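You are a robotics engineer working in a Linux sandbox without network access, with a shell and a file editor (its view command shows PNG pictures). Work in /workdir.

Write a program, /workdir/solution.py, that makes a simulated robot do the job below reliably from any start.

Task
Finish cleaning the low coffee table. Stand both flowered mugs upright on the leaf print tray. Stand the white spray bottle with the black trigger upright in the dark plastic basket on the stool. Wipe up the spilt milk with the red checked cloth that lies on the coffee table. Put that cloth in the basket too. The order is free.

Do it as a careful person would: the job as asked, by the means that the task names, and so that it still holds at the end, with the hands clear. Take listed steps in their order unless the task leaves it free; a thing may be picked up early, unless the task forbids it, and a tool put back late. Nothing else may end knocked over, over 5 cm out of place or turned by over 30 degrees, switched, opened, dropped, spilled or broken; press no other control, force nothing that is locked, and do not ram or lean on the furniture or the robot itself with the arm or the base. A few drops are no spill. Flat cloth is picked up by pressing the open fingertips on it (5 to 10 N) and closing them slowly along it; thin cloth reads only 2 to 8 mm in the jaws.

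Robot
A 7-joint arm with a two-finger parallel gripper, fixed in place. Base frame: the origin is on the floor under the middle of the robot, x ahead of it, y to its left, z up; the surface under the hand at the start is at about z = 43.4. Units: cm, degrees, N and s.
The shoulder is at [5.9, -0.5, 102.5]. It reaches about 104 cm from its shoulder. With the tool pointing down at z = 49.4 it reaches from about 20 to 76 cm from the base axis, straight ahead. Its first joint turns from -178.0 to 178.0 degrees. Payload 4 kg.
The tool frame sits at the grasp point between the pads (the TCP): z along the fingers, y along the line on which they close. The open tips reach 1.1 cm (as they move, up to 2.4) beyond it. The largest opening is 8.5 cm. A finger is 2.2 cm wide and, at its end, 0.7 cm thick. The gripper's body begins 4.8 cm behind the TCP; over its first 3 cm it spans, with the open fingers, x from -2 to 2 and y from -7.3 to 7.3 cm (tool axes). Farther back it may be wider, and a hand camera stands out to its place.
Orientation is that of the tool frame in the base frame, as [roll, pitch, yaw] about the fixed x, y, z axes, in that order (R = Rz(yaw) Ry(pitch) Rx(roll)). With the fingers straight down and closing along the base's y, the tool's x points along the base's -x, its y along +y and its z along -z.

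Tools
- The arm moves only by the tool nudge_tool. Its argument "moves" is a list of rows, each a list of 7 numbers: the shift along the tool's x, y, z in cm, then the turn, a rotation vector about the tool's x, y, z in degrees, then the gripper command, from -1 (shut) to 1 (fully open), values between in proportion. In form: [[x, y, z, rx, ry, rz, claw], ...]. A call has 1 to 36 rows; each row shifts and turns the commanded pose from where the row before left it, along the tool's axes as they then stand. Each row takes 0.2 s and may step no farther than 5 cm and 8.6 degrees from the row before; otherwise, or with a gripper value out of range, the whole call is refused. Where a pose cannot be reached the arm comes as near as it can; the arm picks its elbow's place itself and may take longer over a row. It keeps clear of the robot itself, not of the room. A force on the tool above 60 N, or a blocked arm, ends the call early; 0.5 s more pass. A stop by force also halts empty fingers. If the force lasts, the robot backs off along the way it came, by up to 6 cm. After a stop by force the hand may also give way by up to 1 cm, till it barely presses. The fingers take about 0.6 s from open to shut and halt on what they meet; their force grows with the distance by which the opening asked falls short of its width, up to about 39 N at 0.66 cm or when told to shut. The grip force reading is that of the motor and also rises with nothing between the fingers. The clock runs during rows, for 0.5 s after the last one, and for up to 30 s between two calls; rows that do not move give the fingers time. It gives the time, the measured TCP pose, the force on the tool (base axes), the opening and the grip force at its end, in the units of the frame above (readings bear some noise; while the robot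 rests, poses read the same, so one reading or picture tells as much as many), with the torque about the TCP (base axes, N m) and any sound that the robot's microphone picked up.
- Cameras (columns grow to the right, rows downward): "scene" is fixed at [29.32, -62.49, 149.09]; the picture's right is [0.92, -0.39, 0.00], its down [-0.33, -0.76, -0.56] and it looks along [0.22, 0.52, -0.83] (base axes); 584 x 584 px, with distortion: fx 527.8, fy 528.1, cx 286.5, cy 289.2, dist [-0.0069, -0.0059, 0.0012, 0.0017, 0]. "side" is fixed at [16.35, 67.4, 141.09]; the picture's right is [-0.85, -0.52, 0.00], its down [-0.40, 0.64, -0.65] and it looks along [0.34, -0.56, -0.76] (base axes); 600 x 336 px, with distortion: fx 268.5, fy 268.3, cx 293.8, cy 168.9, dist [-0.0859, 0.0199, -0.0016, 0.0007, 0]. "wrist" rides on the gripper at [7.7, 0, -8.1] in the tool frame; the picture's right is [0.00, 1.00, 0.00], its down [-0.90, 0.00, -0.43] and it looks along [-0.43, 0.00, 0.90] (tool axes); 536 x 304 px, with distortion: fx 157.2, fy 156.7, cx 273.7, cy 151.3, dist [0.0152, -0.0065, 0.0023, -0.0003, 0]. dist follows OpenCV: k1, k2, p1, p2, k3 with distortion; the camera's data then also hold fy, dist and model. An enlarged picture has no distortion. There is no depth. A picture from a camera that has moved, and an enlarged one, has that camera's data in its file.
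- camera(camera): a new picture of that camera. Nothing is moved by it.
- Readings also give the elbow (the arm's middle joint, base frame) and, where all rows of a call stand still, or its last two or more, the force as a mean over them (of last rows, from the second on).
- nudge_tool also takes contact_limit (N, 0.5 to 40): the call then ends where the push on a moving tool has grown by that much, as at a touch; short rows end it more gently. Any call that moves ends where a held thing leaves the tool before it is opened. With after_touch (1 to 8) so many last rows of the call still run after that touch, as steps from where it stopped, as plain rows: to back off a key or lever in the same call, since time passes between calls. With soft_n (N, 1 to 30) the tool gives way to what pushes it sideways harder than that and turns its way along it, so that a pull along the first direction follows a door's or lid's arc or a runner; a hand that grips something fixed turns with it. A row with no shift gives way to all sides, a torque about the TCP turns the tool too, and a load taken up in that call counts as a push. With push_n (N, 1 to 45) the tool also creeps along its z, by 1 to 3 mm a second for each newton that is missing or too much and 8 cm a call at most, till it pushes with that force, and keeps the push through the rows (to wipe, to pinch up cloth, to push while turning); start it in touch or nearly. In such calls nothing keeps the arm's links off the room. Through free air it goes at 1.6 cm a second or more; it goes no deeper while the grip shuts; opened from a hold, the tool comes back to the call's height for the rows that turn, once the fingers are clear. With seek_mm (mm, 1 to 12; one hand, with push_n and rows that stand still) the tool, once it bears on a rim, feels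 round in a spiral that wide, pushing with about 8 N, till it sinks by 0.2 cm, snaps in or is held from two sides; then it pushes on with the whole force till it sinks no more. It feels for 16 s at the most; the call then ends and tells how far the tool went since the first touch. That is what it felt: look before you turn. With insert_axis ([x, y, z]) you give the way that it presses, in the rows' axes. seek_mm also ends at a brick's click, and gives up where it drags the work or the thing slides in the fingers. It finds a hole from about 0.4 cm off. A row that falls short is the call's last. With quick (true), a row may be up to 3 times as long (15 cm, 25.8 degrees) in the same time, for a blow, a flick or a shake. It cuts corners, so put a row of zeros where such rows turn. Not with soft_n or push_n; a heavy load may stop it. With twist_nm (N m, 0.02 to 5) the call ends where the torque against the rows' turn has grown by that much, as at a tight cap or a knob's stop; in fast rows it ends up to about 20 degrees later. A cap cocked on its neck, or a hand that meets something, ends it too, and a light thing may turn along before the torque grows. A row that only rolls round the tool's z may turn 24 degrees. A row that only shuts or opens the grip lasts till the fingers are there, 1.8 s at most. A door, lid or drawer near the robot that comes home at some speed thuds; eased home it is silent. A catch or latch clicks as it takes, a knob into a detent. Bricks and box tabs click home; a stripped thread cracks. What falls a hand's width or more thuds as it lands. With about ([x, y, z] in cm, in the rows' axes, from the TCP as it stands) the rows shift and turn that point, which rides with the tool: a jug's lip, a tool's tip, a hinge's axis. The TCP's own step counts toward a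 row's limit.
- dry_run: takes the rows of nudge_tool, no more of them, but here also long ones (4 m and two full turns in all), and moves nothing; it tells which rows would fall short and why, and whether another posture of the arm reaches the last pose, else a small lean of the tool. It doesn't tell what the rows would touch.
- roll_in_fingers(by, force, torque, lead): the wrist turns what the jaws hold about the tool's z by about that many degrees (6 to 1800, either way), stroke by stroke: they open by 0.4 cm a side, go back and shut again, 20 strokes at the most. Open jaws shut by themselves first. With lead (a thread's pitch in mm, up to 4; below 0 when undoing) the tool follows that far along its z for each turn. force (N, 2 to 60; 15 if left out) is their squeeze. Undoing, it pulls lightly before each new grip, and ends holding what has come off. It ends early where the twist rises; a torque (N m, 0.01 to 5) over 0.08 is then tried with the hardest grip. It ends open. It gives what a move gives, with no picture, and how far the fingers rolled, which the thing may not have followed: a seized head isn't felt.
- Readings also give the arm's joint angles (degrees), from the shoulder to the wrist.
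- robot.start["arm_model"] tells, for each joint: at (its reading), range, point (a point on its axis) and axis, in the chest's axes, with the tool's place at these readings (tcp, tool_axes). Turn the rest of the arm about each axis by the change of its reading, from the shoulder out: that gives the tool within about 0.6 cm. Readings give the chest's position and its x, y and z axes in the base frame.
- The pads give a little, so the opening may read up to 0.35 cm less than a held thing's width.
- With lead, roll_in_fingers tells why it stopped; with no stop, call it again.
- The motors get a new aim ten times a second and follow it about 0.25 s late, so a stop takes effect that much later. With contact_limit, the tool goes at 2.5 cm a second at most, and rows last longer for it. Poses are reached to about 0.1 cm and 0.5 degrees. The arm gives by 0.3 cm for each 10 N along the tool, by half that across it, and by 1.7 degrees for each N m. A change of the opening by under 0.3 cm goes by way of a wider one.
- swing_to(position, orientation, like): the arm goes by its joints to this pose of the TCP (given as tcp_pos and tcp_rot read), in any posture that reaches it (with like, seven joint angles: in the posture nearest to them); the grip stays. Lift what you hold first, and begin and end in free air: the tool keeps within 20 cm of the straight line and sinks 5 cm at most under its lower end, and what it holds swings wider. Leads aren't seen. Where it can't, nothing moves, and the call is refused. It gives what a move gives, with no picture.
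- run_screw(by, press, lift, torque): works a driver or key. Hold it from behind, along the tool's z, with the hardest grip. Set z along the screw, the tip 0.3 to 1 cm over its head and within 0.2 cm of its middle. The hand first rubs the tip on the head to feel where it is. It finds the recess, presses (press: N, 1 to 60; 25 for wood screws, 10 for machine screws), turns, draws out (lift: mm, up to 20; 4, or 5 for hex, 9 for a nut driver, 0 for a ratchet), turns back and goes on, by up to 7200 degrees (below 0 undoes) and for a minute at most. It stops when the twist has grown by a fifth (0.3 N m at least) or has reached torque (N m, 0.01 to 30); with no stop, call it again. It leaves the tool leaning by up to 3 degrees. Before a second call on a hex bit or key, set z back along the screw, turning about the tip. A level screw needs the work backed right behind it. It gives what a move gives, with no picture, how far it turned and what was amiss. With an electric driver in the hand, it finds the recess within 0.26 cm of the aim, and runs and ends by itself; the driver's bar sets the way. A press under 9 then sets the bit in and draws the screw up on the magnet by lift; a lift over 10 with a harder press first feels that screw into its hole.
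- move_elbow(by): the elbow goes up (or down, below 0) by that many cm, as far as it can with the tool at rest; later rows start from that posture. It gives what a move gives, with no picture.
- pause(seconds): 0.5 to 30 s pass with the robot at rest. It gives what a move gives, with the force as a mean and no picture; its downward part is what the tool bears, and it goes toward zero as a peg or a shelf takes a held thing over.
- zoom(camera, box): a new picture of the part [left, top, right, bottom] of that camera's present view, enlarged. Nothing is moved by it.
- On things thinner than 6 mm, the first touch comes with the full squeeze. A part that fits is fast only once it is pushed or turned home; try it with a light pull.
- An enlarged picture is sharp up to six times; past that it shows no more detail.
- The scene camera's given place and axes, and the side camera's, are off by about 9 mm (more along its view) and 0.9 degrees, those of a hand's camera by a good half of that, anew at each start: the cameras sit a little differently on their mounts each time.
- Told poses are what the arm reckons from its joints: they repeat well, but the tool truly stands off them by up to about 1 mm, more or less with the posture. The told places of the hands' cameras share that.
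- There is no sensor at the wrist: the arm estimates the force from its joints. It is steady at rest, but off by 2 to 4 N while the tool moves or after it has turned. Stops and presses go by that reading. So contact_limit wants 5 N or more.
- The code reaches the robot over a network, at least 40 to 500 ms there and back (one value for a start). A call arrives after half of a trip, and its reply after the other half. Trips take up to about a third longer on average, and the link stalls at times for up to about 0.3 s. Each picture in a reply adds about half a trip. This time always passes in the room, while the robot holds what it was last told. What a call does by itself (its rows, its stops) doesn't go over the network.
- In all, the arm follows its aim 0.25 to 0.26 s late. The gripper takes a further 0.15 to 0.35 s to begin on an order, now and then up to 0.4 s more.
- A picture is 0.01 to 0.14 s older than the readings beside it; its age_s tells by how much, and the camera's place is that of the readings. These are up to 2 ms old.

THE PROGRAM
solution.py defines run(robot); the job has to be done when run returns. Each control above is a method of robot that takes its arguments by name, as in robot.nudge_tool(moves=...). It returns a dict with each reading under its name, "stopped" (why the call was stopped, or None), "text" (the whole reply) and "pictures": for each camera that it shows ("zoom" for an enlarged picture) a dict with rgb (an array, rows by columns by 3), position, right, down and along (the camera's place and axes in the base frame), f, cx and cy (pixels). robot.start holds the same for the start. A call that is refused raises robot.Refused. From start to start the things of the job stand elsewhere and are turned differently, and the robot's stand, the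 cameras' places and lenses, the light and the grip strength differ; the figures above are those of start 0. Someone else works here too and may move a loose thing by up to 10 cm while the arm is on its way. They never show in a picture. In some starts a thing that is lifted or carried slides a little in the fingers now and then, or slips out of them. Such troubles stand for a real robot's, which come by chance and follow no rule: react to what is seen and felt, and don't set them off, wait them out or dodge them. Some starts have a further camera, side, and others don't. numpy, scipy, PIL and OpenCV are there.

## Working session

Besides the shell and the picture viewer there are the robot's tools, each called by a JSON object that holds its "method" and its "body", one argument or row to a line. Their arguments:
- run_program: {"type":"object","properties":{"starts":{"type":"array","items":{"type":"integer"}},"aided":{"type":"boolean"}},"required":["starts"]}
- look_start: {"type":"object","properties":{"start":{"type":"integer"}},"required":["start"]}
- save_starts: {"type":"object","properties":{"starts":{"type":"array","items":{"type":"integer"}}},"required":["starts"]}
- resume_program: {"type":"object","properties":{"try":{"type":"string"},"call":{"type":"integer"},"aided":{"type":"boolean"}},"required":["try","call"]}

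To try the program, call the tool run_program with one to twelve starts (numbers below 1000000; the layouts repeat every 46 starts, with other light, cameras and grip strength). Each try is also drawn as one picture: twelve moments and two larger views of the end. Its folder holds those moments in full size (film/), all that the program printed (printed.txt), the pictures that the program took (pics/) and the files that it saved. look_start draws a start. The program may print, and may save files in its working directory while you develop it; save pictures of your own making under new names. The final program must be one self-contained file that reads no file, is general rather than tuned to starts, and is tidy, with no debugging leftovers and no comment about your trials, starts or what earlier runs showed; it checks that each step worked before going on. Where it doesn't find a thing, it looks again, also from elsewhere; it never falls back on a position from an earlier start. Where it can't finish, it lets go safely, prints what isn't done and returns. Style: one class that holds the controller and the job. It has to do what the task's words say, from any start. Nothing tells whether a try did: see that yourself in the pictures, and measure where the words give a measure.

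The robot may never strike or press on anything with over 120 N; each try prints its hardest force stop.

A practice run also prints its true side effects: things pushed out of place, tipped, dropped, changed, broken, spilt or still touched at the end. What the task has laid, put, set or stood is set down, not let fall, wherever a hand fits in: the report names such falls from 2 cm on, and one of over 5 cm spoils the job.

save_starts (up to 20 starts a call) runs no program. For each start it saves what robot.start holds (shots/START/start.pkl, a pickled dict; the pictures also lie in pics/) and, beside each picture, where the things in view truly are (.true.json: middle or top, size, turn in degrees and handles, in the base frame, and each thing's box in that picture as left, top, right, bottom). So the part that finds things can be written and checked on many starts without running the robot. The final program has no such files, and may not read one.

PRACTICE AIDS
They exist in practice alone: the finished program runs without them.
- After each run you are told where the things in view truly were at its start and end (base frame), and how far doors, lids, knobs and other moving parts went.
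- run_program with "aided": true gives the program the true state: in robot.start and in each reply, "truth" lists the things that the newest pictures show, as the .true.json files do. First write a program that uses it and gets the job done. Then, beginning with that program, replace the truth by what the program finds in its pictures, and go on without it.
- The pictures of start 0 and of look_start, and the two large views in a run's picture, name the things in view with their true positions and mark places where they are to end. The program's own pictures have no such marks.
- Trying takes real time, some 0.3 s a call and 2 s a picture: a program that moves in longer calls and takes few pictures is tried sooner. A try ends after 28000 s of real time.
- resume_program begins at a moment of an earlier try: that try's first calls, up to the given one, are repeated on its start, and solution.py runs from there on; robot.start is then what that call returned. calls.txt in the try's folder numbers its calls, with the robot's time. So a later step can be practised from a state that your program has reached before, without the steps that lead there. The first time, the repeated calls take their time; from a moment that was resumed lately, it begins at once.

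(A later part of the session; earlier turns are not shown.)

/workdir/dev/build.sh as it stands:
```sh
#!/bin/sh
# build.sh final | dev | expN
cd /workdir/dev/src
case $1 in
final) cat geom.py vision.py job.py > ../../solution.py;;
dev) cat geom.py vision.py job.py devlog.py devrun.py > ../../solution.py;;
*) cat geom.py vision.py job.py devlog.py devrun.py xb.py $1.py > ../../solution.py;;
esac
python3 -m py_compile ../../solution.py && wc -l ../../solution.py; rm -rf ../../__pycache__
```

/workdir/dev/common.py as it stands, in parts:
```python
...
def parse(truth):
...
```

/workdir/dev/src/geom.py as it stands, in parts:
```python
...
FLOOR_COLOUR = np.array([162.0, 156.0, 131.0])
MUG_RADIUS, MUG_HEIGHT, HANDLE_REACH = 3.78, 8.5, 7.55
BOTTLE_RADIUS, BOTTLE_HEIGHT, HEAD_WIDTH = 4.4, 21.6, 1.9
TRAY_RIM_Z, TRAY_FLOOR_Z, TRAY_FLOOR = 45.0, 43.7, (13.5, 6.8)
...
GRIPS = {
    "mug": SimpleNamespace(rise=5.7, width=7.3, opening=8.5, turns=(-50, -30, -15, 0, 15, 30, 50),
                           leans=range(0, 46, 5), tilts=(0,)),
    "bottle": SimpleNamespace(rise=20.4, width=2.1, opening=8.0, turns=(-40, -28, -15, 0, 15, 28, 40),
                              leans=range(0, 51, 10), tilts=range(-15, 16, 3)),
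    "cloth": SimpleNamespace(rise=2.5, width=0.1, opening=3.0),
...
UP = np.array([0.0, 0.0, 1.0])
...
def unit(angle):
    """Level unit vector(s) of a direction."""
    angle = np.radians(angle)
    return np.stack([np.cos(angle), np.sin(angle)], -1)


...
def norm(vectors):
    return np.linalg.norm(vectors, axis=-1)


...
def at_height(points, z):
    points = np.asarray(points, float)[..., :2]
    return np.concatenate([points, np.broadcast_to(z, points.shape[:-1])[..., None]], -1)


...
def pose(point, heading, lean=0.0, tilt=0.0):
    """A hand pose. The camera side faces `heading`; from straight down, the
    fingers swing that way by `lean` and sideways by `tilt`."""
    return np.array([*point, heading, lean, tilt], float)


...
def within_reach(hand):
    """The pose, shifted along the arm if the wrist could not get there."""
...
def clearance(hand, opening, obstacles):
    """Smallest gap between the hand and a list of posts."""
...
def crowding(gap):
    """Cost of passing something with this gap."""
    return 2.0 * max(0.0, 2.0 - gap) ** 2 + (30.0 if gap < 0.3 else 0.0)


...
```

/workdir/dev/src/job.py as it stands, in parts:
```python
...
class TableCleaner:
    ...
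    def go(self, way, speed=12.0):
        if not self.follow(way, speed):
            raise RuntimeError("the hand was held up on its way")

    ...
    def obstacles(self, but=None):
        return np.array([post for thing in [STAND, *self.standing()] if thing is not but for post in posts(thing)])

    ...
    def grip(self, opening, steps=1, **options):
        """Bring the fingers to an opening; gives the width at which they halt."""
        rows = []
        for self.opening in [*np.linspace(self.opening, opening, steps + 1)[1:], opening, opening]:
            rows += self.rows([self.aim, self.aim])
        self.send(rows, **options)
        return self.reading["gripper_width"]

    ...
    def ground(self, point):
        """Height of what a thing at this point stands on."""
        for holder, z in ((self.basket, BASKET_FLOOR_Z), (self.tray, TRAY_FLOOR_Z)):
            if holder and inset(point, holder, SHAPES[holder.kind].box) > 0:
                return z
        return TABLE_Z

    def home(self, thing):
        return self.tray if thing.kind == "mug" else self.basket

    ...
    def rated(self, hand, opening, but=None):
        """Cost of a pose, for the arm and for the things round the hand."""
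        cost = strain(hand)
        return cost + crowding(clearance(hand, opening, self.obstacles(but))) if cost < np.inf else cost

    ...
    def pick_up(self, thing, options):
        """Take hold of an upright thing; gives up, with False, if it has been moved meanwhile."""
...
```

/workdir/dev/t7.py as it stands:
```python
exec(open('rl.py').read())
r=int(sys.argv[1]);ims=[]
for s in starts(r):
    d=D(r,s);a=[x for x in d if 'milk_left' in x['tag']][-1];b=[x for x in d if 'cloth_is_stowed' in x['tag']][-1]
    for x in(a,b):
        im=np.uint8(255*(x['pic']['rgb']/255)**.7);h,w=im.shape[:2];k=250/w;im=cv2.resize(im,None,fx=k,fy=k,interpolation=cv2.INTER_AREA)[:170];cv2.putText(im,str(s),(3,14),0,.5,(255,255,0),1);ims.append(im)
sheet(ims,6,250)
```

```bash
cd /workdir/dev; sed -n 381,750p src/job.py
```

```text
        if self.trail_of(thing) is not None:
            return TRAIL_Z
        return (TRAY_FLOOR_Z + MUG_HEIGHT if thing.kind == "mug" else BASKET_RIM_Z) + GRIPS[thing.kind].rise + HEADROOM

    def places(self, thing, grasp):
        """(cost, pose) pairs for setting a thing down at home, with its handle or nozzle out of the way."""
        home, mug, trail = self.home(thing), thing.kind == "mug", self.trail_of(thing)
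        obstacles, options = self.obstacles(but=thing), []
        for side in (home.yaw, home.yaw + 180):
            point = at_height(home.xy + (6.3 if mug else 5.0) * unit(side), self.ground(home.xy) + GRIPS[thing.kind].rise)
            if mug and any(norm(other.xy - point[:2]) < 9 for other in self.mugs if other is not thing):
                continue
            for heading in polar(point)[1] + np.arange(-120, 121, 10):
                hand = pose(point, heading, grasp[4])
                cost = strain(hand) + strain(raised(hand, self.carrying_height(thing)))
                if cost < np.inf:
                    facing = heading + held_turn(thing, grasp) - side
                    cost += 6 * max(0.0, -unit(facing)[0]) if trail is None else 20 * (1 + unit(facing + trail)[0])
                    options.append((cost + crowding(clearance(hand, GRIPS[thing.kind].opening, obstacles)), hand))
        return options

    def grasps(self, thing):
        """(cost, pose) pairs for taking a mug round its wall or the bottle by its head."""
        grip, obstacles, options = GRIPS[thing.kind], self.obstacles(but=thing), []
        for lean, side in itertools.product(grip.leans, (0, 180)):
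            found = []
            for turn, tilt in itertools.product(grip.turns, grip.tilts):
                hand = pose(at_height(thing.xy, thing.z + grip.rise), thing.yaw + side - turn, lean, tilt)
                cost = strain(hand) + 0.08 * lean + 0.5 * abs(tilt) + 4 * unit(turn)[1] ** 2
                if cost < np.inf:
                    gap = min(clearance(raised(hand, hand[2] + up), grip.opening, obstacles) for up in (0, 4, 8))
                    found.append((cost + crowding(gap), hand))
            for cost, hand in sorted(found, key=lambda option: option[0])[:3]:
                options.append((cost + min([np.inf, *(place[0] for place in self.places(thing, hand))]), hand))
        return options

    def rated(self, hand, opening, but=None):
        """Cost of a pose, for the arm and for the things round the hand."""
        cost = strain(hand)
        return cost + crowding(clearance(hand, opening, self.obstacles(but))) if cost < np.inf else cost

    def approach(self, options, grip):
        """Bring the open hand over the best of (cost, pose) pairs, and give that pose."""
        self.opening = grip.opening
        grasp = self.best_of(options, lambda hand: [*self.way_to(raised(hand, hand[2] + 7)), hand])
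        self.travel(raised(grasp, grasp[2] + 7))
        return grasp

    def take_hold(self, thing, grip, grasp):
        if not self.feel_way(grasp) and self.aim[2] > grasp[2] + 1.5:
            raise RuntimeError(f"the fingers met something on their way round the {thing.kind}")
        self.grip(grip.width - 0.4, 6)
        if not -0.7 < self.grip(0.0) - grip.width < 1.2:
            raise RuntimeError(f"the {thing.kind} isn't between the fingers")
        self.load = SimpleNamespace(thing=thing, grip=grip, grasp=grasp, hang=grip.rise)

    def pick_up(self, thing, options):
        """Take hold of an upright thing; gives up, with False, if it has been moved meanwhile."""
        grasp = self.approach(options, GRIPS[thing.kind])
        seen = self.glance(thing)
        if seen:
            if thing.kind == "mug":
                grasp[:2] = (seen.xy + thing.xy) / 2
            self.take_hold(thing, GRIPS[thing.kind], grasp)
        return bool(seen)

    def put_down(self, spot, rise, heading, lean):
        """Set the load down on the table, with the hand's heading as near as may be to the given one."""
        hands = [pose([*spot, TABLE_Z + rise], heading + turn, lean) for turn in range(-180, 180, 10)]
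        options = [(self.rated(hand, FULL_OPENING) + 0.04 * abs(hand[3] - heading), hand) for hand in hands]
        place = self.best_of(options, self.way_to)
        self.travel(raised(place, place[2] + HEADROOM))
        self.touch_down(place[2])
        self.release()

    def carry_home(self, places, z):
        """Take the load to height z over the best of the places that `places` gives, and give that
        place. If the tray or basket has been moved meanwhile, follow it."""
        home, confirmed = self.home(self.load.thing), False
        for _ in range(4):
            place = self.best_of(places(), lambda hand: [*self.way_to(within_reach(raised(hand, z))), hand])
            self.travel(within_reach(raised(place, z)))
            if confirmed or self.glance(home):
                return place
            before = changed(home)
            self.locate(home)
            confirmed = not has_moved(home, before)
        raise RuntimeError(f"the {home.kind} doesn't keep still")

    def tumble(self, spot):
        """Tip the held mug mouth downward over a spot and roll it to and fro, so that a cloth
        caught on its wall works off over the rim."""
        def tipped(lean):
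            return within_reach(pose([*spot, TUMBLE_WRIST_Z - HAND_LENGTH * unit(lean)[0]], polar(spot)[1], lean))

        self.go(arc(within_reach(raised(self.aim, 70)), tipped(20)), 10.0)
        for sense in (1, -1):
            for lean, rolls in ((110, (165, -330, 330, -165)), (150, (90, -180, 90)), (20, ())):
                self.go([tipped(step) for step in np.linspace(self.aim[4], lean, 9)], 20.0)
                self.send([[0, 0, 0, 0, 0, float(sense * step), -1] for roll in rolls
                           for step in np.diff(np.linspace(0, roll, abs(roll) // 22 + 2))])
        self.go([within_reach(pose([*spot, 60], polar(spot)[1], self.load.grasp[4]))])
        self.cloth.xy = spot

    def free_mug(self, mug):
        """Stand a mug clear of the cloth, working the cloth off it if it comes along."""
        grip = GRIPS["mug"]
        for _ in range(MOST_TUMBLES + 4):
            self.opening = FULL_OPENING
            self.locate_cloth()
            self.locate(mug)
            if not self.touches_cloth(mug, 3.5):
                return
            if mug.lifts > (MOST_TUMBLES if self.tie is None else 0):
                break
            away = bearing(mug.xy - self.cloth.points[norm(self.cloth.points - mug.xy) < 12].mean(0))
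            hands = [pose([*mug.xy, mug.z + grip.rise], mug.yaw + side - turn, lean)
                     for side, turn, lean in itertools.product((0, 180), grip.turns, grip.leans)]
            if self.pick_up(mug, [(self.rated(hand, grip.opening, mug) + 0.3 * hand[4] - 8 * unit(hand[3] - away)[0], hand)
                                  for hand in hands]):
                taken, heading = self.cloth.points, self.aim[3]
                if mug.lifts:
                    self.tumble(self.free_spot(mug.xy, 24, (56, 72)))
                    taken = cells_round(self.cloth.xy, 14, 2).reshape(-1, 2)
                spot = self.free_spot(mug.xy, 15, taken=[taken])
                heading += bearing(spot - self.cloth.xy) - away
                self.put_down(spot, grip.rise, heading, self.load.grasp[4])
                mug.lifts += 1
        raise RuntimeError("the cloth is caught on the mug")

    def stand_up(self, mug, fallen):
        """Take a fallen mug across its axis and stand it on a free spot. If the hand can't
        come at it in the right way for that, lay it there with its mouth towards the robot."""
        grip, top = GRIPS["mug"], bearing(fallen.axis)

        def upended(hand):
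            """The lean at which the hand stands the mug down, and how far that leaves it from upright."""
            sideways, _, along = fallen.axis @ axes(hand)
            lean = bearing([-along, sideways])
            return np.clip(lean, *STANDING_LEANS), abs(lean - np.clip(lean, *STANDING_LEANS))

        options = []
        for side, over_mouth, spin in itertools.product((0, 180), range(-55, 46, 5), range(-30, 31, 6)):
            square = axes(pose(fallen.middle, top + side, -over_mouth * unit(side)[0]))
            point = fallen.middle + (1.3 if square[:, 2] @ fallen.axis < 0.36 else -1.0) * fallen.axis
            hand = pose_of(point, Rotation.from_rotvec(spin * fallen.axis, degrees=True).as_matrix() @ square)
            lean, miss = upended(hand)
            cost = 0.3 * miss + 0.1 * abs(spin) + 0.03 * abs(lean - 30)
            options.append((cost + self.rated(hand, grip.opening, mug), hand))
        grasp = self.approach(options, grip)
        self.take_hold(mug, grip, grasp)
        spot, (lean, miss) = self.free_spot(mug.xy, 16, (52, 64), self.cloth_on_table()), upended(grasp)
        if miss > 12:
            self.put_down(spot, 3.5, polar(spot)[1] + 180 + grasp[3] - top, grasp[4])
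        else:
            self.go([within_reach(pose(grasp[:3] + up * UP, grasp[3], 0.4 * grasp[4] + 0.6 * lean)) for up in (13, 20)], 8.0)
            self.put_down(spot, grip.rise, grasp[3], lean)

    def right_mug(self, mug):
        """See how a mug that may have fallen has come to rest, and stand it up if need be."""
        others = [other for other in self.mugs if other is not mug]
        for _ in range(3):
            self.hover(mug.xy, 82.0)
            views = [self.look(at_height(mug.xy + 12 * way, TABLE_Z + 4), 12) for way in unit(np.arange(0, 360, 60))]
            if not self.recognise(mug, views):
                mug.xy = most_flowers(views, mug.xy, 22, others)
            views = self.views_round(mug.xy, (-120, 0, 120), 66)
            fallen = not self.recognise(mug, views) and mug_pose(views, most_flowers(views, mug.xy, 8, others))
            if not fallen or fallen.axis[2] > unit(10)[0]:
                return
            mug.xy = fallen.middle[:2]
            self.stand_up(mug, fallen)

    def set_down(self):
        """Carry a mug or the bottle home and stand it there."""
        thing, grasp = self.load.thing, self.load.grasp
        z = self.carrying_height(thing)
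        self.go([raised(grasp, grasp[2] + 3), within_reach(raised(grasp, z))], 8.0)
        if self.trail_of(thing) is not None:
            self.load.hang = z - BASKET_RIM_Z - HEADROOM
        place = self.carry_home(lambda: self.places(thing, grasp), z)
        if self.trail_of(thing) is not None:
            inward = np.r_[unit(bearing(self.basket.xy - place[:2])), 0, 0, 0, 0]
            self.go([within_reach(raised(place + across * inward, place[2] + up))
                     for across, up in ((3, z - place[2]), (3, 30), (7, 18), (7, 12), (0, 7))], 8.0)
        self.touch_down(place[2])
        self.release()

    def put_away(self, thing):
        """Stand a mug on the tray or the bottle in the basket, and see that it stands there."""
        for _ in range(4):
            self.opening = FULL_OPENING
            self.locate(self.home(thing))
            for other in self.mugs:
                if other is not thing and norm(other.xy - thing.xy) < 25:
                    self.inspect(other)
            self.locate(thing)
            if self.is_home(thing) and thing is not self.dropped:
                return
            if self.pick_up(thing, self.grasps(thing)):
                self.set_down()
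        raise RuntimeError(f"the {thing.kind} doesn't stay where it is put")

    # -- cloth and milk

    def upright_hand(self, points, z, opening):
        """(cost, pose) pairs for a hand that is to work at all these points, posed at the first."""
        obstacles, options = self.obstacles(), []
        for turn, lean in itertools.product(range(-120, 121, 10), range(0, 45, 5)):
            hands = [pose([*point, z], polar(points[0])[1] + turn, lean) for point in points]
            cost = max(map(strain, hands)) + 0.15 * lean
            if cost < np.inf:
                options.append((cost + crowding(min(clearance(hand, opening, obstacles) for hand in hands)), hands[0]))
        return options

    def pinch_cloth(self):
        """Pinch up the cloth at its middle or, if the bottle may hang on it, at the side towards the milk."""
        for _ in range(3):
            self.opening = FULL_OPENING
            self.locate_cloth()
            inner = self.cloth.points[self.cloth.depth > min(4.5, 0.7 * self.cloth.depth.max())]
            point = inner[norm(inner - (self.cloth if self.tie is None else self.spill).xy).argmin()]
            self.opening = 7.0
            grasp = self.best_of(self.upright_hand([point], TABLE_Z + 1.5, self.opening),
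                                 lambda hand: [*self.way_to(raised(hand, 58)), hand])
            self.travel(raised(grasp, 58))
            if cloth_cells([self.look()], cells_round(point, 3.0, 0.3), TABLE_Z + 0.3).mean() > 0.5:
                break
        self.go([raised(grasp, grasp[2] + 3.5)], 10.0)
        self.touch_down(grasp[2])
        width = self.grip(0.0, 14, push_n=8)
        self.aim = self.measured()
        if width < GRIPS["cloth"].width:
            raise RuntimeError("the fingers didn't catch the cloth")
        hang = max(norm(self.cloth.points - point).max(), 18.0 if self.cloth.depth.max() > 9 else 32.0)
        self.load = SimpleNamespace(thing=self.cloth, grip=GRIPS["cloth"], grasp=self.aim, hang=hang)

    def wipe(self, milk):
        """Rub the cloth over the milk in a spiral, out and back in."""
        centre, radius = cv2.minEnclosingCircle(np.float32(milk.points))
        radius = np.clip(radius, 3.0, 9.0)
        angles = np.arange(0, 360 * (radius / 1.7 + 2.5), 15.0)
        spread = np.minimum(1.7 * angles, 3.4 * (angles[-1] - angles)).clip(0, 360 * radius) / 360
        track = turned(centre + spread[:, None] * unit(angles) - self.table.xy, -self.table.yaw)
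        track = self.table.xy + turned(track.clip(3.5 - self.table.half, self.table.half - 3.5), self.table.yaw)
        options = self.upright_hand(track[::7], TABLE_Z + GRIPS["cloth"].rise, 0.5)
        if self.tie is None:
            hand = self.best_of(options, self.way_to)
            self.travel(raised(hand, hand[2] + self.load.hang))
        else:
            hand = self.best_of(options, lambda hand: arc(self.aim, hand))
            self.go(arc(raised(self.aim, 51), raised(hand, 51)), 6.0)
        self.go([raised(hand, hand[2] + 3.5)], 10.0)
        self.touch_down(hand[2] + 0.4)
        self.follow([np.r_[point, self.aim[2], hand[3:]] for point in track], 7.0, push_n=6)
        if self.reading["stopped"]:
            raise RuntimeError("the cloth was held up on the table")
        self.wiped = True

    def lay_aside(self):
        """Lay the cloth down beside the wiped place, and see whether it has drawn the bottle along."""
        pull = bearing(self.spill.xy - self.bottle.xy)
        spots = [self.spill.xy + 14 * unit(pull + turn) for turn in (-100, 100)]
        spot = max(spots, key=lambda point: inset(point, self.table, self.table.half))
        end = within_reach(np.r_[spot, 50.0, self.aim[3:]])
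        self.go([raised(self.aim, 50), end], 6.0)
        self.release()
        stood, self.opening = self.bottle.xy, FULL_OPENING
        self.bottle.xy = stood + 8 * unit(pull)
        self.locate(self.bottle)
        caught = norm(self.bottle.xy - self.spill.xy) < 27
        self.tie = bearing(spot - self.bottle.xy) - self.bottle.yaw if caught else None

    def wipe_up(self):
        """Wipe till no milk is left."""
        for _ in range(4):
            milk = self.milk_left()
            if milk.area < 0.6:
                if self.wiped:
                    return
                milk = self.spill = find_spill(self.sweep(), self.table, self.standing()) or self.spill
            if not self.load:
                self.pinch_cloth()
            self.wipe(milk)
            if self.tie is not None:
                self.lay_aside()
        raise RuntimeError("milk is still on the table")

    def cloth_places(self):
        """(cost, pose) pairs for laying the cloth in the half of the basket that the bottle leaves free."""
        along = unit(self.basket.yaw)
        point = self.basket.xy - 4.8 * np.sign((self.bottle.xy - self.basket.xy) @ along) * along
        return [(cost + 5 * abs(unit(hand[3]) @ along), hand)
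                for cost, hand in self.upright_hand([point], BASKET_FLOOR_Z + 7, GRIPS["cloth"].opening)]

    def stow_cloth(self):
        """Lay the cloth in the basket, and see that all of it is inside."""
        for _ in range(3):
            if not self.load:
                self.opening = FULL_OPENING
                if self.cloth_is_stowed():
                    return
                if self.tie is not None and not self.is_home(self.bottle):
                    break
                self.tie = None
                self.pinch_cloth()
            place = self.carry_home(self.cloth_places, BASKET_RIM_Z + self.load.hang + HEADROOM)
            self.go([raised(place, self.aim[2] - 5), raised(place, place[2] + 5)], 8.0)
            self.feel_way(place)
            self.release()
        raise RuntimeError("the cloth doesn't lie in the basket")

    # -- the job

    def let_go(self):
        """Free the hand: put back what it holds, and take it up."""
        self.aim = self.measured()
        if self.load:
            grasp = self.load.grasp
            with suppress(RuntimeError, self.robot.Refused):
                if self.load.thing is not self.cloth or self.tie is None:
                    self.follow(self.way_to(raised(grasp, grasp[2] + HEADROOM)), 12.0)
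                    self.touch_down(grasp[2])
        with suppress(RuntimeError, self.robot.Refused):
            if self.load:
                self.release()
            self.grip(min(max(self.opening, self.reading["gripper_width"] + 3), FULL_OPENING), 3)
            self.follow([within_reach(raised(self.aim, max(self.aim[2], 74)))], 10.0)

    def attempt(self, name, step, *arguments):
        """Do a step, several times over if need be; tell whether it is done."""
        for _ in range(5):
            try:
                step(*arguments)
                return True
            except (RuntimeError, self.robot.Refused) as trouble:
                print(f"{name}: {trouble}")
                self.let_go()
        return False

    def steps(self):
        """The parts of the job in order. A bottle that has caught the cloth waits till the milk is gone."""
        bottle = [("bottle into the basket", self.put_away, self.bottle)]
        mugs = []
        for mug in sorted(self.mugs, key=self.touches_cloth):
            mugs += [("mug off the cloth", self.free_mug, mug)] * self.touches_cloth(mug)
            mugs += [("mug onto the tray", self.put_away, mug)]
        milk = [("milk wiped up", self.wipe_up)]
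        cloth = [("cloth into the basket", self.stow_cloth)]
        return (bottle + mugs + milk if self.tie is None else mugs + milk + bottle) + cloth

    def work(self):
        if not self.attempt("looking round", self.survey):
            print("Not done: the whole job")
            return
        steps, done = self.steps(), []
        for name, step, *things in steps:
            done.append(self.attempt(name, step, *things))
            if step == self.free_mug and not done[-1]:
                break
        for worked, (name, step, *things) in itertools.zip_longest(done, steps):
            if not worked or (step == self.put_away and not self.attempt(name, step, *things)):
                print(f"Not done: {name}")


def run(robot):
    TableCleaner(robot).work()
```

```bash
cd /workdir/dev; sed -i '/^from scipy.optimize import least_squares$/d; /^HAND_CAMERA = /d' src/geom.py; grep -n "HAND_CAMERA\|least_squares" src/*.py *.py | grep -v "^sol_\|job_before" | head; sh build.sh final; python3 -m pyflakes ../solution.py 2>&1 | head; python3 - <<'E'
import ast,re
s=open('/workdir/solution.py').read()
t=ast.parse(s)
names=[]
for n in ast.walk(t):
    if isinstance(n,(ast.FunctionDef,ast.ClassDef)): names.append(n.name)
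for n in t.body:
    if isinstance(n,ast.Assign):
        for tg in n.targets:
            for x in ast.walk(tg):
                if isinstance(x,ast.Name): names.append(x.id)
    if isinstance(n,(ast.Import,ast.ImportFrom)):
        names+= [a.asname or a.name for a in n.names]
for n in names:
    if len(re.findall(r'\b'+n+r'\b',s))<2: print('unused',n)
# unused locals/args
for f in ast.walk(t):
    if isinstance(f,ast.FunctionDef):
        st={x.id for x in ast.walk(f) if isinstance(x,ast.Name) and isinstance(x.ctx,ast.Store)}|{a.arg for a in f.args.args}
        ld={x.id for x in ast.walk(f) if isinstance(x,ast.Name) and isinstance(x.ctx,ast.Load)}
        if st-ld-{'_','self'}: print(f.name,st-ld-{'_','self'})
print(max(len(l) for l in s.splitlines()))
E
```

```text
src/aided.py:59:                h=pose([*from_polar(r+dr,a),z],a,lean);h[:3]-=axes(h)@HAND_CAMERA
src/exp17.py:9:            b=min((least_squares(res,v) for v in Rotation.random(6,1).as_rotvec()),key=lambda r:r.cost);R=Rotation.from_rotvec(b.x).as_matrix()
src/exp18.py:9:            b=min((least_squares(res,v) for v in Rotation.random(6,1).as_rotvec()),key=lambda r:r.cost);R=Rotation.from_rotvec(b.x).as_matrix()
1403 ../../solution.py
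python3.13: No module named pyflakes
unused __init__
unused HANDLE_REACH
unused HEAD_WIDTH
127
```

```bash
cd /workdir/dev; grep -n "HANDLE_REACH\|HEAD_WIDTH" src/dev*.py src/xb.py lib.py rl.py t7.py | head
sed -i 's/^MUG_RADIUS, MUG_HEIGHT, HANDLE_REACH = 3.78, 8.5, 7.55/MUG_RADIUS, MUG_HEIGHT = 3.78, 8.5/; s/^BOTTLE_RADIUS, BOTTLE_HEIGHT, HEAD_WIDTH = 4.4, 21.6, 1.9/BOTTLE_RADIUS, BOTTLE_HEIGHT = 4.4, 21.6/' src/geom.py
sh build.sh final; awk 'length>120{print FILENAME":"FNR": "$0}' src/geom.py src/vision.py src/job.py; cat src/devlog.py src/devrun.py src/xb.py; cat src/exp20.py
```

```text
1403 ../../solution.py
src/vision.py:268:             bar = np.array([(out, across, rise) for out, rise in ((4.6, 7.4), (5.2, 7.5), (5.8, 7.4), (6.4, 7.0), (6.9, 6.2))])
src/job.py:328:                 cost = 0.06 * abs(turn - wish) + 0.05 * abs(lean - 28) + 20 * (turn * np.sign(wish) < min(abs(wish), 20))
src/job.py:363:         return points[((room - gap).clip(0) + abs(distance - distance.clip(*reach)) + 0.1 * norm(points - near)).argmin()]
src/job.py:390:             point = at_height(home.xy + (6.3 if mug else 5.0) * unit(side), self.ground(home.xy) + GRIPS[thing.kind].rise)
src/job.py:499:             if self.pick_up(mug, [(self.rated(hand, grip.opening, mug) + 0.3 * hand[4] - 8 * unit(hand[3] - away)[0], hand)
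src/job.py:536:             self.go([within_reach(pose(grasp[:3] + up * UP, grasp[3], 0.4 * grasp[4] + 0.6 * lean)) for up in (13, 20)], 8.0)

import pickle, sys as _sys, time as _time
class Spy:
    def __init__(s, robot):
        s._r = robot; s.start = robot.start; s.Refused = robot.Refused
        s.f = open('log.txt', 'w'); s.D = []; s.last = robot.start; s.n = 0; s.seen = {}
        for c, p in robot.start.get('pictures', {}).items(): s.keep('start_' + c, p, robot.start, c)
    def keep(s, tag, p, o, cam):
        s.D.append(dict(n=s.n, tag=tag, cam=cam, pic=dict(p), reading={k: v for k, v in s.last.items() if k not in ('pictures', 'truth')}, truth=o.get('truth')))
    def note(s, *a):
        print('   #', *a, file=s.f, flush=True)
    def __getattr__(s, name):
        def call(**kw):
            fr = _sys._getframe(1); st = []
            while fr and fr.f_code.co_name != 'run':
                st.append(fr.f_code.co_name); fr = fr.f_back
            tag = '/'.join(st[::-1])
            try: o = getattr(s._r, name)(**kw)
            except s.Refused as e:
                print('REFUSED', name, tag, e, file=s.f, flush=True); raise
            s.n += 1
            opt = {k: v for k, v in kw.items() if k not in ('moves', 'position', 'orientation', 'like')}
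            if 'tcp_pos' in o and name != 'camera':
                s.last = o
                known = ('time', 'tcp_', 'force', 'moment', 'gripper_', 'joint', 'elbow', 'chest')
                extra = [l for l in o['text'].split('\n') if not l.startswith(known)]
                print(s.n, tag, len(kw.get('moves', [])), opt or '', 't', o['time'], o['tcp_pos'], o['tcp_rot'], 'F', o['force'], 'w', o['gripper_width'], o['gripper_force'], 'j', [round(j) for j in o['joint angles']], '|'.join(extra), file=s.f, flush=True)
            else:
                print(s.n, tag, name, opt, o['text'][:200] if name == 'dry_run' else '', file=s.f, flush=True)
            for c, p in o.get('pictures', {}).items(): s.keep(tag, p, o, kw.get('camera', c))
            return o
        return call
    def close(s):
        pickle.dump(s.D, open('data.pkl', 'wb'))

class Dev(TableCleaner):
    """adds logging of the truth and outside pictures; behaviour is the same"""
    def __init__(s, robot):
        s.cams = robot.start.get('pictures', {}); s.T = {}
        super().__init__(robot)
    def peek(s, P, rad, cam='scene'):
        if cam not in s.cams: return
        c=s.cams[cam];d=np.array(P)-c['position'];z=d@c['along']
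        u=np.array([c['f']*(d@c['right'])/z+c['cx'],c['f']*(d@c['down'])/z+c['cy']]);r=rad*c['f']/z;H,W=c['rgb'].shape[:2]
        try: s.robot.zoom(camera=cam,box=[int(max(0,u[0]-r)),int(max(0,u[1]-r)),int(min(W,u[0]+r)),int(min(H,u[1]+r))])
        except s.robot.Refused: pass
    def truth(s):
        out=[]
        for t in (s.robot.D[-1]['truth'] or []):
            k={'flowered mug':'mug','spray bottle':'bottle','leaf print tray':'tray','plastic basket':'basket','checked cloth':'cloth'}.get(t['name'])
            if not k: continue
            th=SimpleNamespace(kind=k,xy=np.array(t.get('centre',t.get('top')))[:2],yaw=t.get('yaw',0)+{'bottle':180,'basket':90}.get(k,0),z=t.get('foot_top_z',[43.4])[0],tilt=t.get('tilt',0))
            if k=='mug': th.xy=th.xy-1.95*unit(th.yaw)
            out.append(th)
        return out
    def look(s,*a):
        v=s.lastview=super().look(*a)
        T=s.truth()
        if T: s.robot.note('truth',' '.join('%s(%.1f %.1f %.1f y%d t%d)'%(t.kind[:3],*t.xy,t.z,t.yaw,t.tilt) for t in T))
        return v
    def recognise(s,thing,view,*a):
        b=thing.xy.copy();ok=super().recognise(thing,view,*a)
        T=[t for t in s.truth() if t.kind==thing.kind];e=''
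        if T:
            t=min(T,key=lambda t:norm(t.xy-thing.xy));k=1 if thing.kind in('mug','bottle') else 2
            e='ERR %.2f %.0f'%(norm(t.xy-thing.xy),wrap(k*(thing.yaw-t.yaw))/k)
        s.robot.note('SEE',thing.kind,ok,thing.xy.round(1),round(thing.yaw),'moved %.1f'%norm(thing.xy-b),'score %.2f sup %.2f g %.2f'%(thing.score,getattr(thing,'support',0),getattr(thing,'growth',0)),'held' if s.load else '',e)
        s.robot.D[-1].update(gains=s.gains,shift=s.camera_shift.copy(),thing=changed(thing),prior=b)
        return ok
    def best_of(s,options,way):
        h=super().best_of(options,way);c=[c for c,x in options if x is h][0]
        s.robot.note('best',round(c,1),'of',round(min(c for c,x in options),1),h.round(1));return h
    def calibrate(s,m):
        ok=super().calibrate(m);s.robot.note('CAL',ok,s.camera_shift.round(2),s.gains.round(2));return ok
    def milk_left(s):
        m=super().milk_left();s.robot.note('MILK',round(m.area,2));s.robot.D[-1].update(gains=s.gains,shift=s.camera_shift.copy(),spill=s.spill,table=s.table,things=[changed(t) for t in s.standing()]);return m
    def touch_down(s,z):
        r=super().touch_down(z);s.robot.note('TOUCH',s.load.thing.kind if s.load else '',round(s.aim[2]-z,2));return r
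    def glance(s,t):
        r=super().glance(t);v=s.lastview;f=fitted(t,[v])
        T=[x for x in s.truth() if x.kind==t.kind];e=''
        if T: e='ERR %.2f'%min(norm(x.xy-f.xy) for x in T)
        s.robot.note('GLANCE',t.kind,bool(r),'sup %.2f shift %.2f turn %.1f g %.2f'%(f.support,norm(f.xy-t.xy),f.yaw-t.yaw,f.growth),e)
        s.robot.D[-1].update(gains=s.gains,shift=s.camera_shift.copy(),thing=changed(t),prior=t.xy)
        return r
    def cloth_is_stowed(s):
        r=super().cloth_is_stowed();s.robot.note('STOWED',r);return r
    def steps(s):
        s.robot.note('TIE',s.tie,'mugs touch',[s.touches_cloth(m) for m in s.mugs]);return super().steps()
    def let_go(s):
        s.robot.note('TROUBLE',_sys.exc_info()[1]);super().let_go()
    def release(s,*a):
        if s.load.thing.kind!='mug': s.peek(s.aim[:3]-[0,0,8],20)
        super().release(*a)
def run(robot):
    spy=Spy(robot)
    try: Dev(spy).work()
    finally: spy.close()

KEYS={(29.32, -62.49, 149.09): 0, (130.4, -64.01, 162.54): 46, (2.86, -78.28, 119.27): 92, (-4.71, -92.66, 145.93): 3, (8.72, -151.46, 139.02): 49, (52.18, -119.36, 124.01): 95, (100.53, -74.38, 120.72): 20, (20.37, 67.67, 140.57): 66, (7.06, -65.35, 127.52): 112, (135.76, 40.52, 120.2): 23, (38.68, -53.09, 146.42): 69, (19.97, 65.1, 145.37): 115, (10.94, 43.73, 137.11): 24, (63.66, -52.9, 138.63): 70, (41.49, -55.87, 133.06): 116}
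class Base(Dev):
    def begin(s):
        s.no=KEYS.get(tuple(np.round(s.cams['scene']['position'],2).tolist()),138);s.var=s.no//46
        J=s.robot.start['truth'];s.robot.D[-1]['truth']=J;T=s.truth()
        cl=[t for t in J if t['name']=='checked cloth'][0];oc=np.array(cl['own_corners'])[:,:2];s.c0=np.array(cl['centre'][:2])
        u=oc[0]+oc[1]-oc[2]-oc[3];u/=norm(u);s.u=u;s.v=turned(u,90)
        s.mugs=sorted([t for t in T if t.kind=='mug'],key=lambda m:norm(m.xy-s.c0));s.m=s.mugs[0]
        s.bottle=next((t for t in T if t.kind=='bottle'),None)
        for t in s.standing(): t.z=TABLE_Z
        s.swing_out()
    def swing(s,h,like):
        s.reading=s.robot.swing_to(position=h[:3].tolist(),like=like,orientation=Rotation.from_matrix(axes(h)).as_euler('xyz',degrees=True).tolist());s.aim=h
    def cl(s,cam='scene'):
        o=s.robot.camera(camera=cam);c=[t for t in o['truth'] if t['name']=='checked cloth'];return c[0] if c else None
    def views(s,P,r=12): s.peek(P,r);s.peek(P,r,'side')
def run(robot):
    spy=Spy(robot)
    try: Exp(spy).work()
    finally: spy.close()
def tableof(s):
    s.table=SimpleNamespace(xy=s.c0-1*s.u-44*s.v,yaw=bearing(s.v),half=np.array([60.,30.]))
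    s.spill=SimpleNamespace(xy=s.c0+22*s.u-4*s.v)
    s.cloth=SimpleNamespace(kind='cloth',xy=s.c0)
    s.gains=colour_gains([s.look()])
import warnings;warnings.filterwarnings('ignore')
def run(robot):
    spy=Spy(robot)
    try: Exp(spy).work()
    except Exception as e:
        import traceback;traceback.print_exc(file=spy.f);print('EXC',repr(e)[:150],globals().get('O'))
    finally: spy.close()
O=[]
class Exp(Base):
    def st(s,tag):
        for cam in ('scene','side','wrist'):
            if cam not in s.cams: continue
            J=[t for t in s.robot.camera(camera=cam)['truth'] if t['name']=='flowered mug' and norm(np.array(t['centre'][:2])-s.mugs[1].xy)>4]
            if J: break
        t=J[0];c=np.array(t['centre']);tip=s.aim[:3]-[0,0,2.4]
        O.append('%s d%.0f mv%.1f z%.0f t%d w%.2f%s'%(tag,norm(c-tip),norm(c-s.prev),c[2],t.get('tilt',0),s.reading['gripper_width'],' STOP' if s.reading['stopped'] else ''));s.prev=c
        return norm(c-tip),c
    def work(s):
        s.begin();m=s.m;lay=s.no%46;s.prev=np.r_[m.xy+1.95*unit(m.yaw),47.7]
        F=lambda a,b:a*s.u+b*s.v
        snag=s.c0+F(*{0:(-2,-11.3),20:(8.5,-11),23:(13.3,-10)}[lay]);d=F(*{0:(.35,.94),20:(0,1),23:(-.6,.8)}[lay])
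        L,lean,zt=[(5,50,3.5),(5,60,4),(7,50,3),(5,40,2.5)][s.var];P=snag+L*d;s.opening=6
        a=polar(P)[1];h=pose([*P,44.9],a-(110 if lay!=23 else 100))
        s.travel(raised(h,58));s.go([raised(h,48.4)],10);s.touch_down(44.9);s.grip(0,14,push_n=8);s.aim=s.measured()
        Q=s.c0+F(5,2) if lay!=23 else s.c0+F(11,2)
        s.follow([raised(h,47.5),np.r_[Q,47.5,h[3:]]],5);R,c=s.st('taut')
        a=bearing(c[:2]-Q)-90;r0=wrap(h[3]-a)
        def at(l,r):
            M=axes(pose([0,0,0],a,l))@Rotation.from_euler('z',-r,degrees=True).as_matrix()
            return pose_of(np.r_[Q,43.4+1.7+(zt-1.7)*l/lean]-2.4*M[:,2],M)
        def mv(A,B,n,**kw): s.send(s.rows([s.aim]+[at(*q) for q in np.linspace(A,B,n+1)[1:]]),**kw);s.aim=at(*B) if not s.reading['stopped'] else s.measured()
        mv((0,r0),(lean,r0),12);O.append('a%d j7 %d'%(a,s.reading['joint angles'][6]));s.views(np.r_[Q,47],15)
        j=s.reading['joint angles'][6];tot=abs(j)+172;r=r0
        for k in range(4):
            mv((lean,r),(lean,r+tot/4),14);r+=tot/4
            s.st('r%d M%.2f F%.0f'%(k,np.array(s.reading['moment'])@axes(s.aim)[:,2],norm(np.array(s.reading['force']))));s.views(np.r_[Q,47],15)
            if s.reading['stopped']: O.append(s.reading['stopped']);break
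        s.send([[0,0,0,0,0,float(s.reading['joint angles'][6]-j)/30,-1]]*30);s.aim=s.measured()
        s.follow([np.r_[Q,48,h[3:]],np.r_[Q+8*s.v,48,h[3:]]],6);r,c=s.st('drag');s.views(np.r_[Q,47],15)
        print(s.no,L,'|'.join(O))
```

```bash
cd /workdir/dev; python3 - <<'E'
def sub(f,a,b):
    s=open(f).read(); assert s.count(a)==1,(f,a); open(f,'w').write(s.replace(a,b))
sub('src/vision.py','''            bar = np.array([(out, across, rise) for out, rise in ((4.6, 7.4), (5.2, 7.5), (5.8, 7.4), (6.4, 7.0), (6.9, 6.2))])
''','''            bar = np.array([(out, across, rise) for out, rise in HANDLE_TOP])
''')
sub('src/geom.py','''MUG_RADIUS, MUG_HEIGHT = 3.78, 8.5
''','''MUG_RADIUS, MUG_HEIGHT = 3.78, 8.5
HANDLE_TOP = ((4.6, 7.4), (5.2, 7.5), (5.8, 7.4), (6.4, 7.0), (6.9, 6.2))  # out from the mug's axis, and up
''')
sub('src/job.py','''                cost = 0.06 * abs(turn - wish) + 0.05 * abs(lean - 28) + 20 * (turn * np.sign(wish) < min(abs(wish), 20))
''','''                wrong_side = turn * np.sign(wish) < min(abs(wish), 20)
                cost = 0.06 * abs(turn - wish) + 0.05 * abs(lean - 28) + 20 * wrong_side
''')
sub('src/job.py','''        return points[((room - gap).clip(0) + abs(distance - distance.clip(*reach)) + 0.1 * norm(points - near)).argmin()]
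''','''        costs = (room - gap).clip(0) + abs(distance - distance.clip(*reach)) + 0.1 * norm(points - near)
        return points[costs.argmin()]
''')
sub('src/job.py','''        obstacles, options = self.obstacles(but=thing), []
        for side in (home.yaw, home.yaw + 180):
            point = at_height(home.xy + (6.3 if mug else 5.0) * unit(side), self.ground(home.xy) + GRIPS[thing.kind].rise)
''','''        grip, obstacles, options = GRIPS[thing.kind], self.obstacles(but=thing), []
        for side in (home.yaw, home.yaw + 180):
            point = at_height(home.xy + (6.3 if mug else 5.0) * unit(side), self.ground(home.xy) + grip.rise)
''')
sub('src/job.py','''crowding(clearance(hand, GRIPS[thing.kind].opening, obstacles)), hand))''','''crowding(clearance(hand, grip.opening, obstacles)), hand))''')
sub('src/job.py','''            if self.pick_up(mug, [(self.rated(hand, grip.opening, mug) + 0.3 * hand[4] - 8 * unit(hand[3] - away)[0], hand)
                                  for hand in hands]):
''','''            costs = [self.rated(hand, grip.opening, mug) + 0.3 * hand[4] - 8 * unit(hand[3] - away)[0] for hand in hands]
            if self.pick_up(mug, list(zip(costs, hands))):
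''')
sub('src/job.py','''            self.go([within_reach(pose(grasp[:3] + up * UP, grasp[3], 0.4 * grasp[4] + 0.6 * lean)) for up in (13, 20)], 8.0)
''','''            partway = 0.4 * grasp[4] + 0.6 * lean
            self.go([within_reach(pose(grasp[:3] + up * UP, grasp[3], partway)) for up in (13, 20)], 8.0)
''')
E
awk 'length>120{print FILENAME":"FNR": "$0}' src/geom.py src/vision.py src/job.py; sh build.sh final; cp ../solution.py sol_041.py
```

```text
src/job.py:501:             costs = [self.rated(hand, grip.opening, mug) + 0.3 * hand[4] - 8 * unit(hand[3] - away)[0] for hand in hands]
1407 ../../solution.py
```

```bash
cd /workdir/dev; python3 - <<'E'
def sub(f,a,b):
    s=open(f).read(); assert s.count(a)==1,(f,a); open(f,'w').write(s.replace(a,b))
sub('src/job.py','''8 * unit(hand[3] - away)[0] for hand in hands]
''','''8 * unit(hand[3] - away)[0]
                     for hand in hands]
''')
E
sh build.sh final; cp ../solution.py sol_041.py
```

```text
1408 ../../solution.py
```

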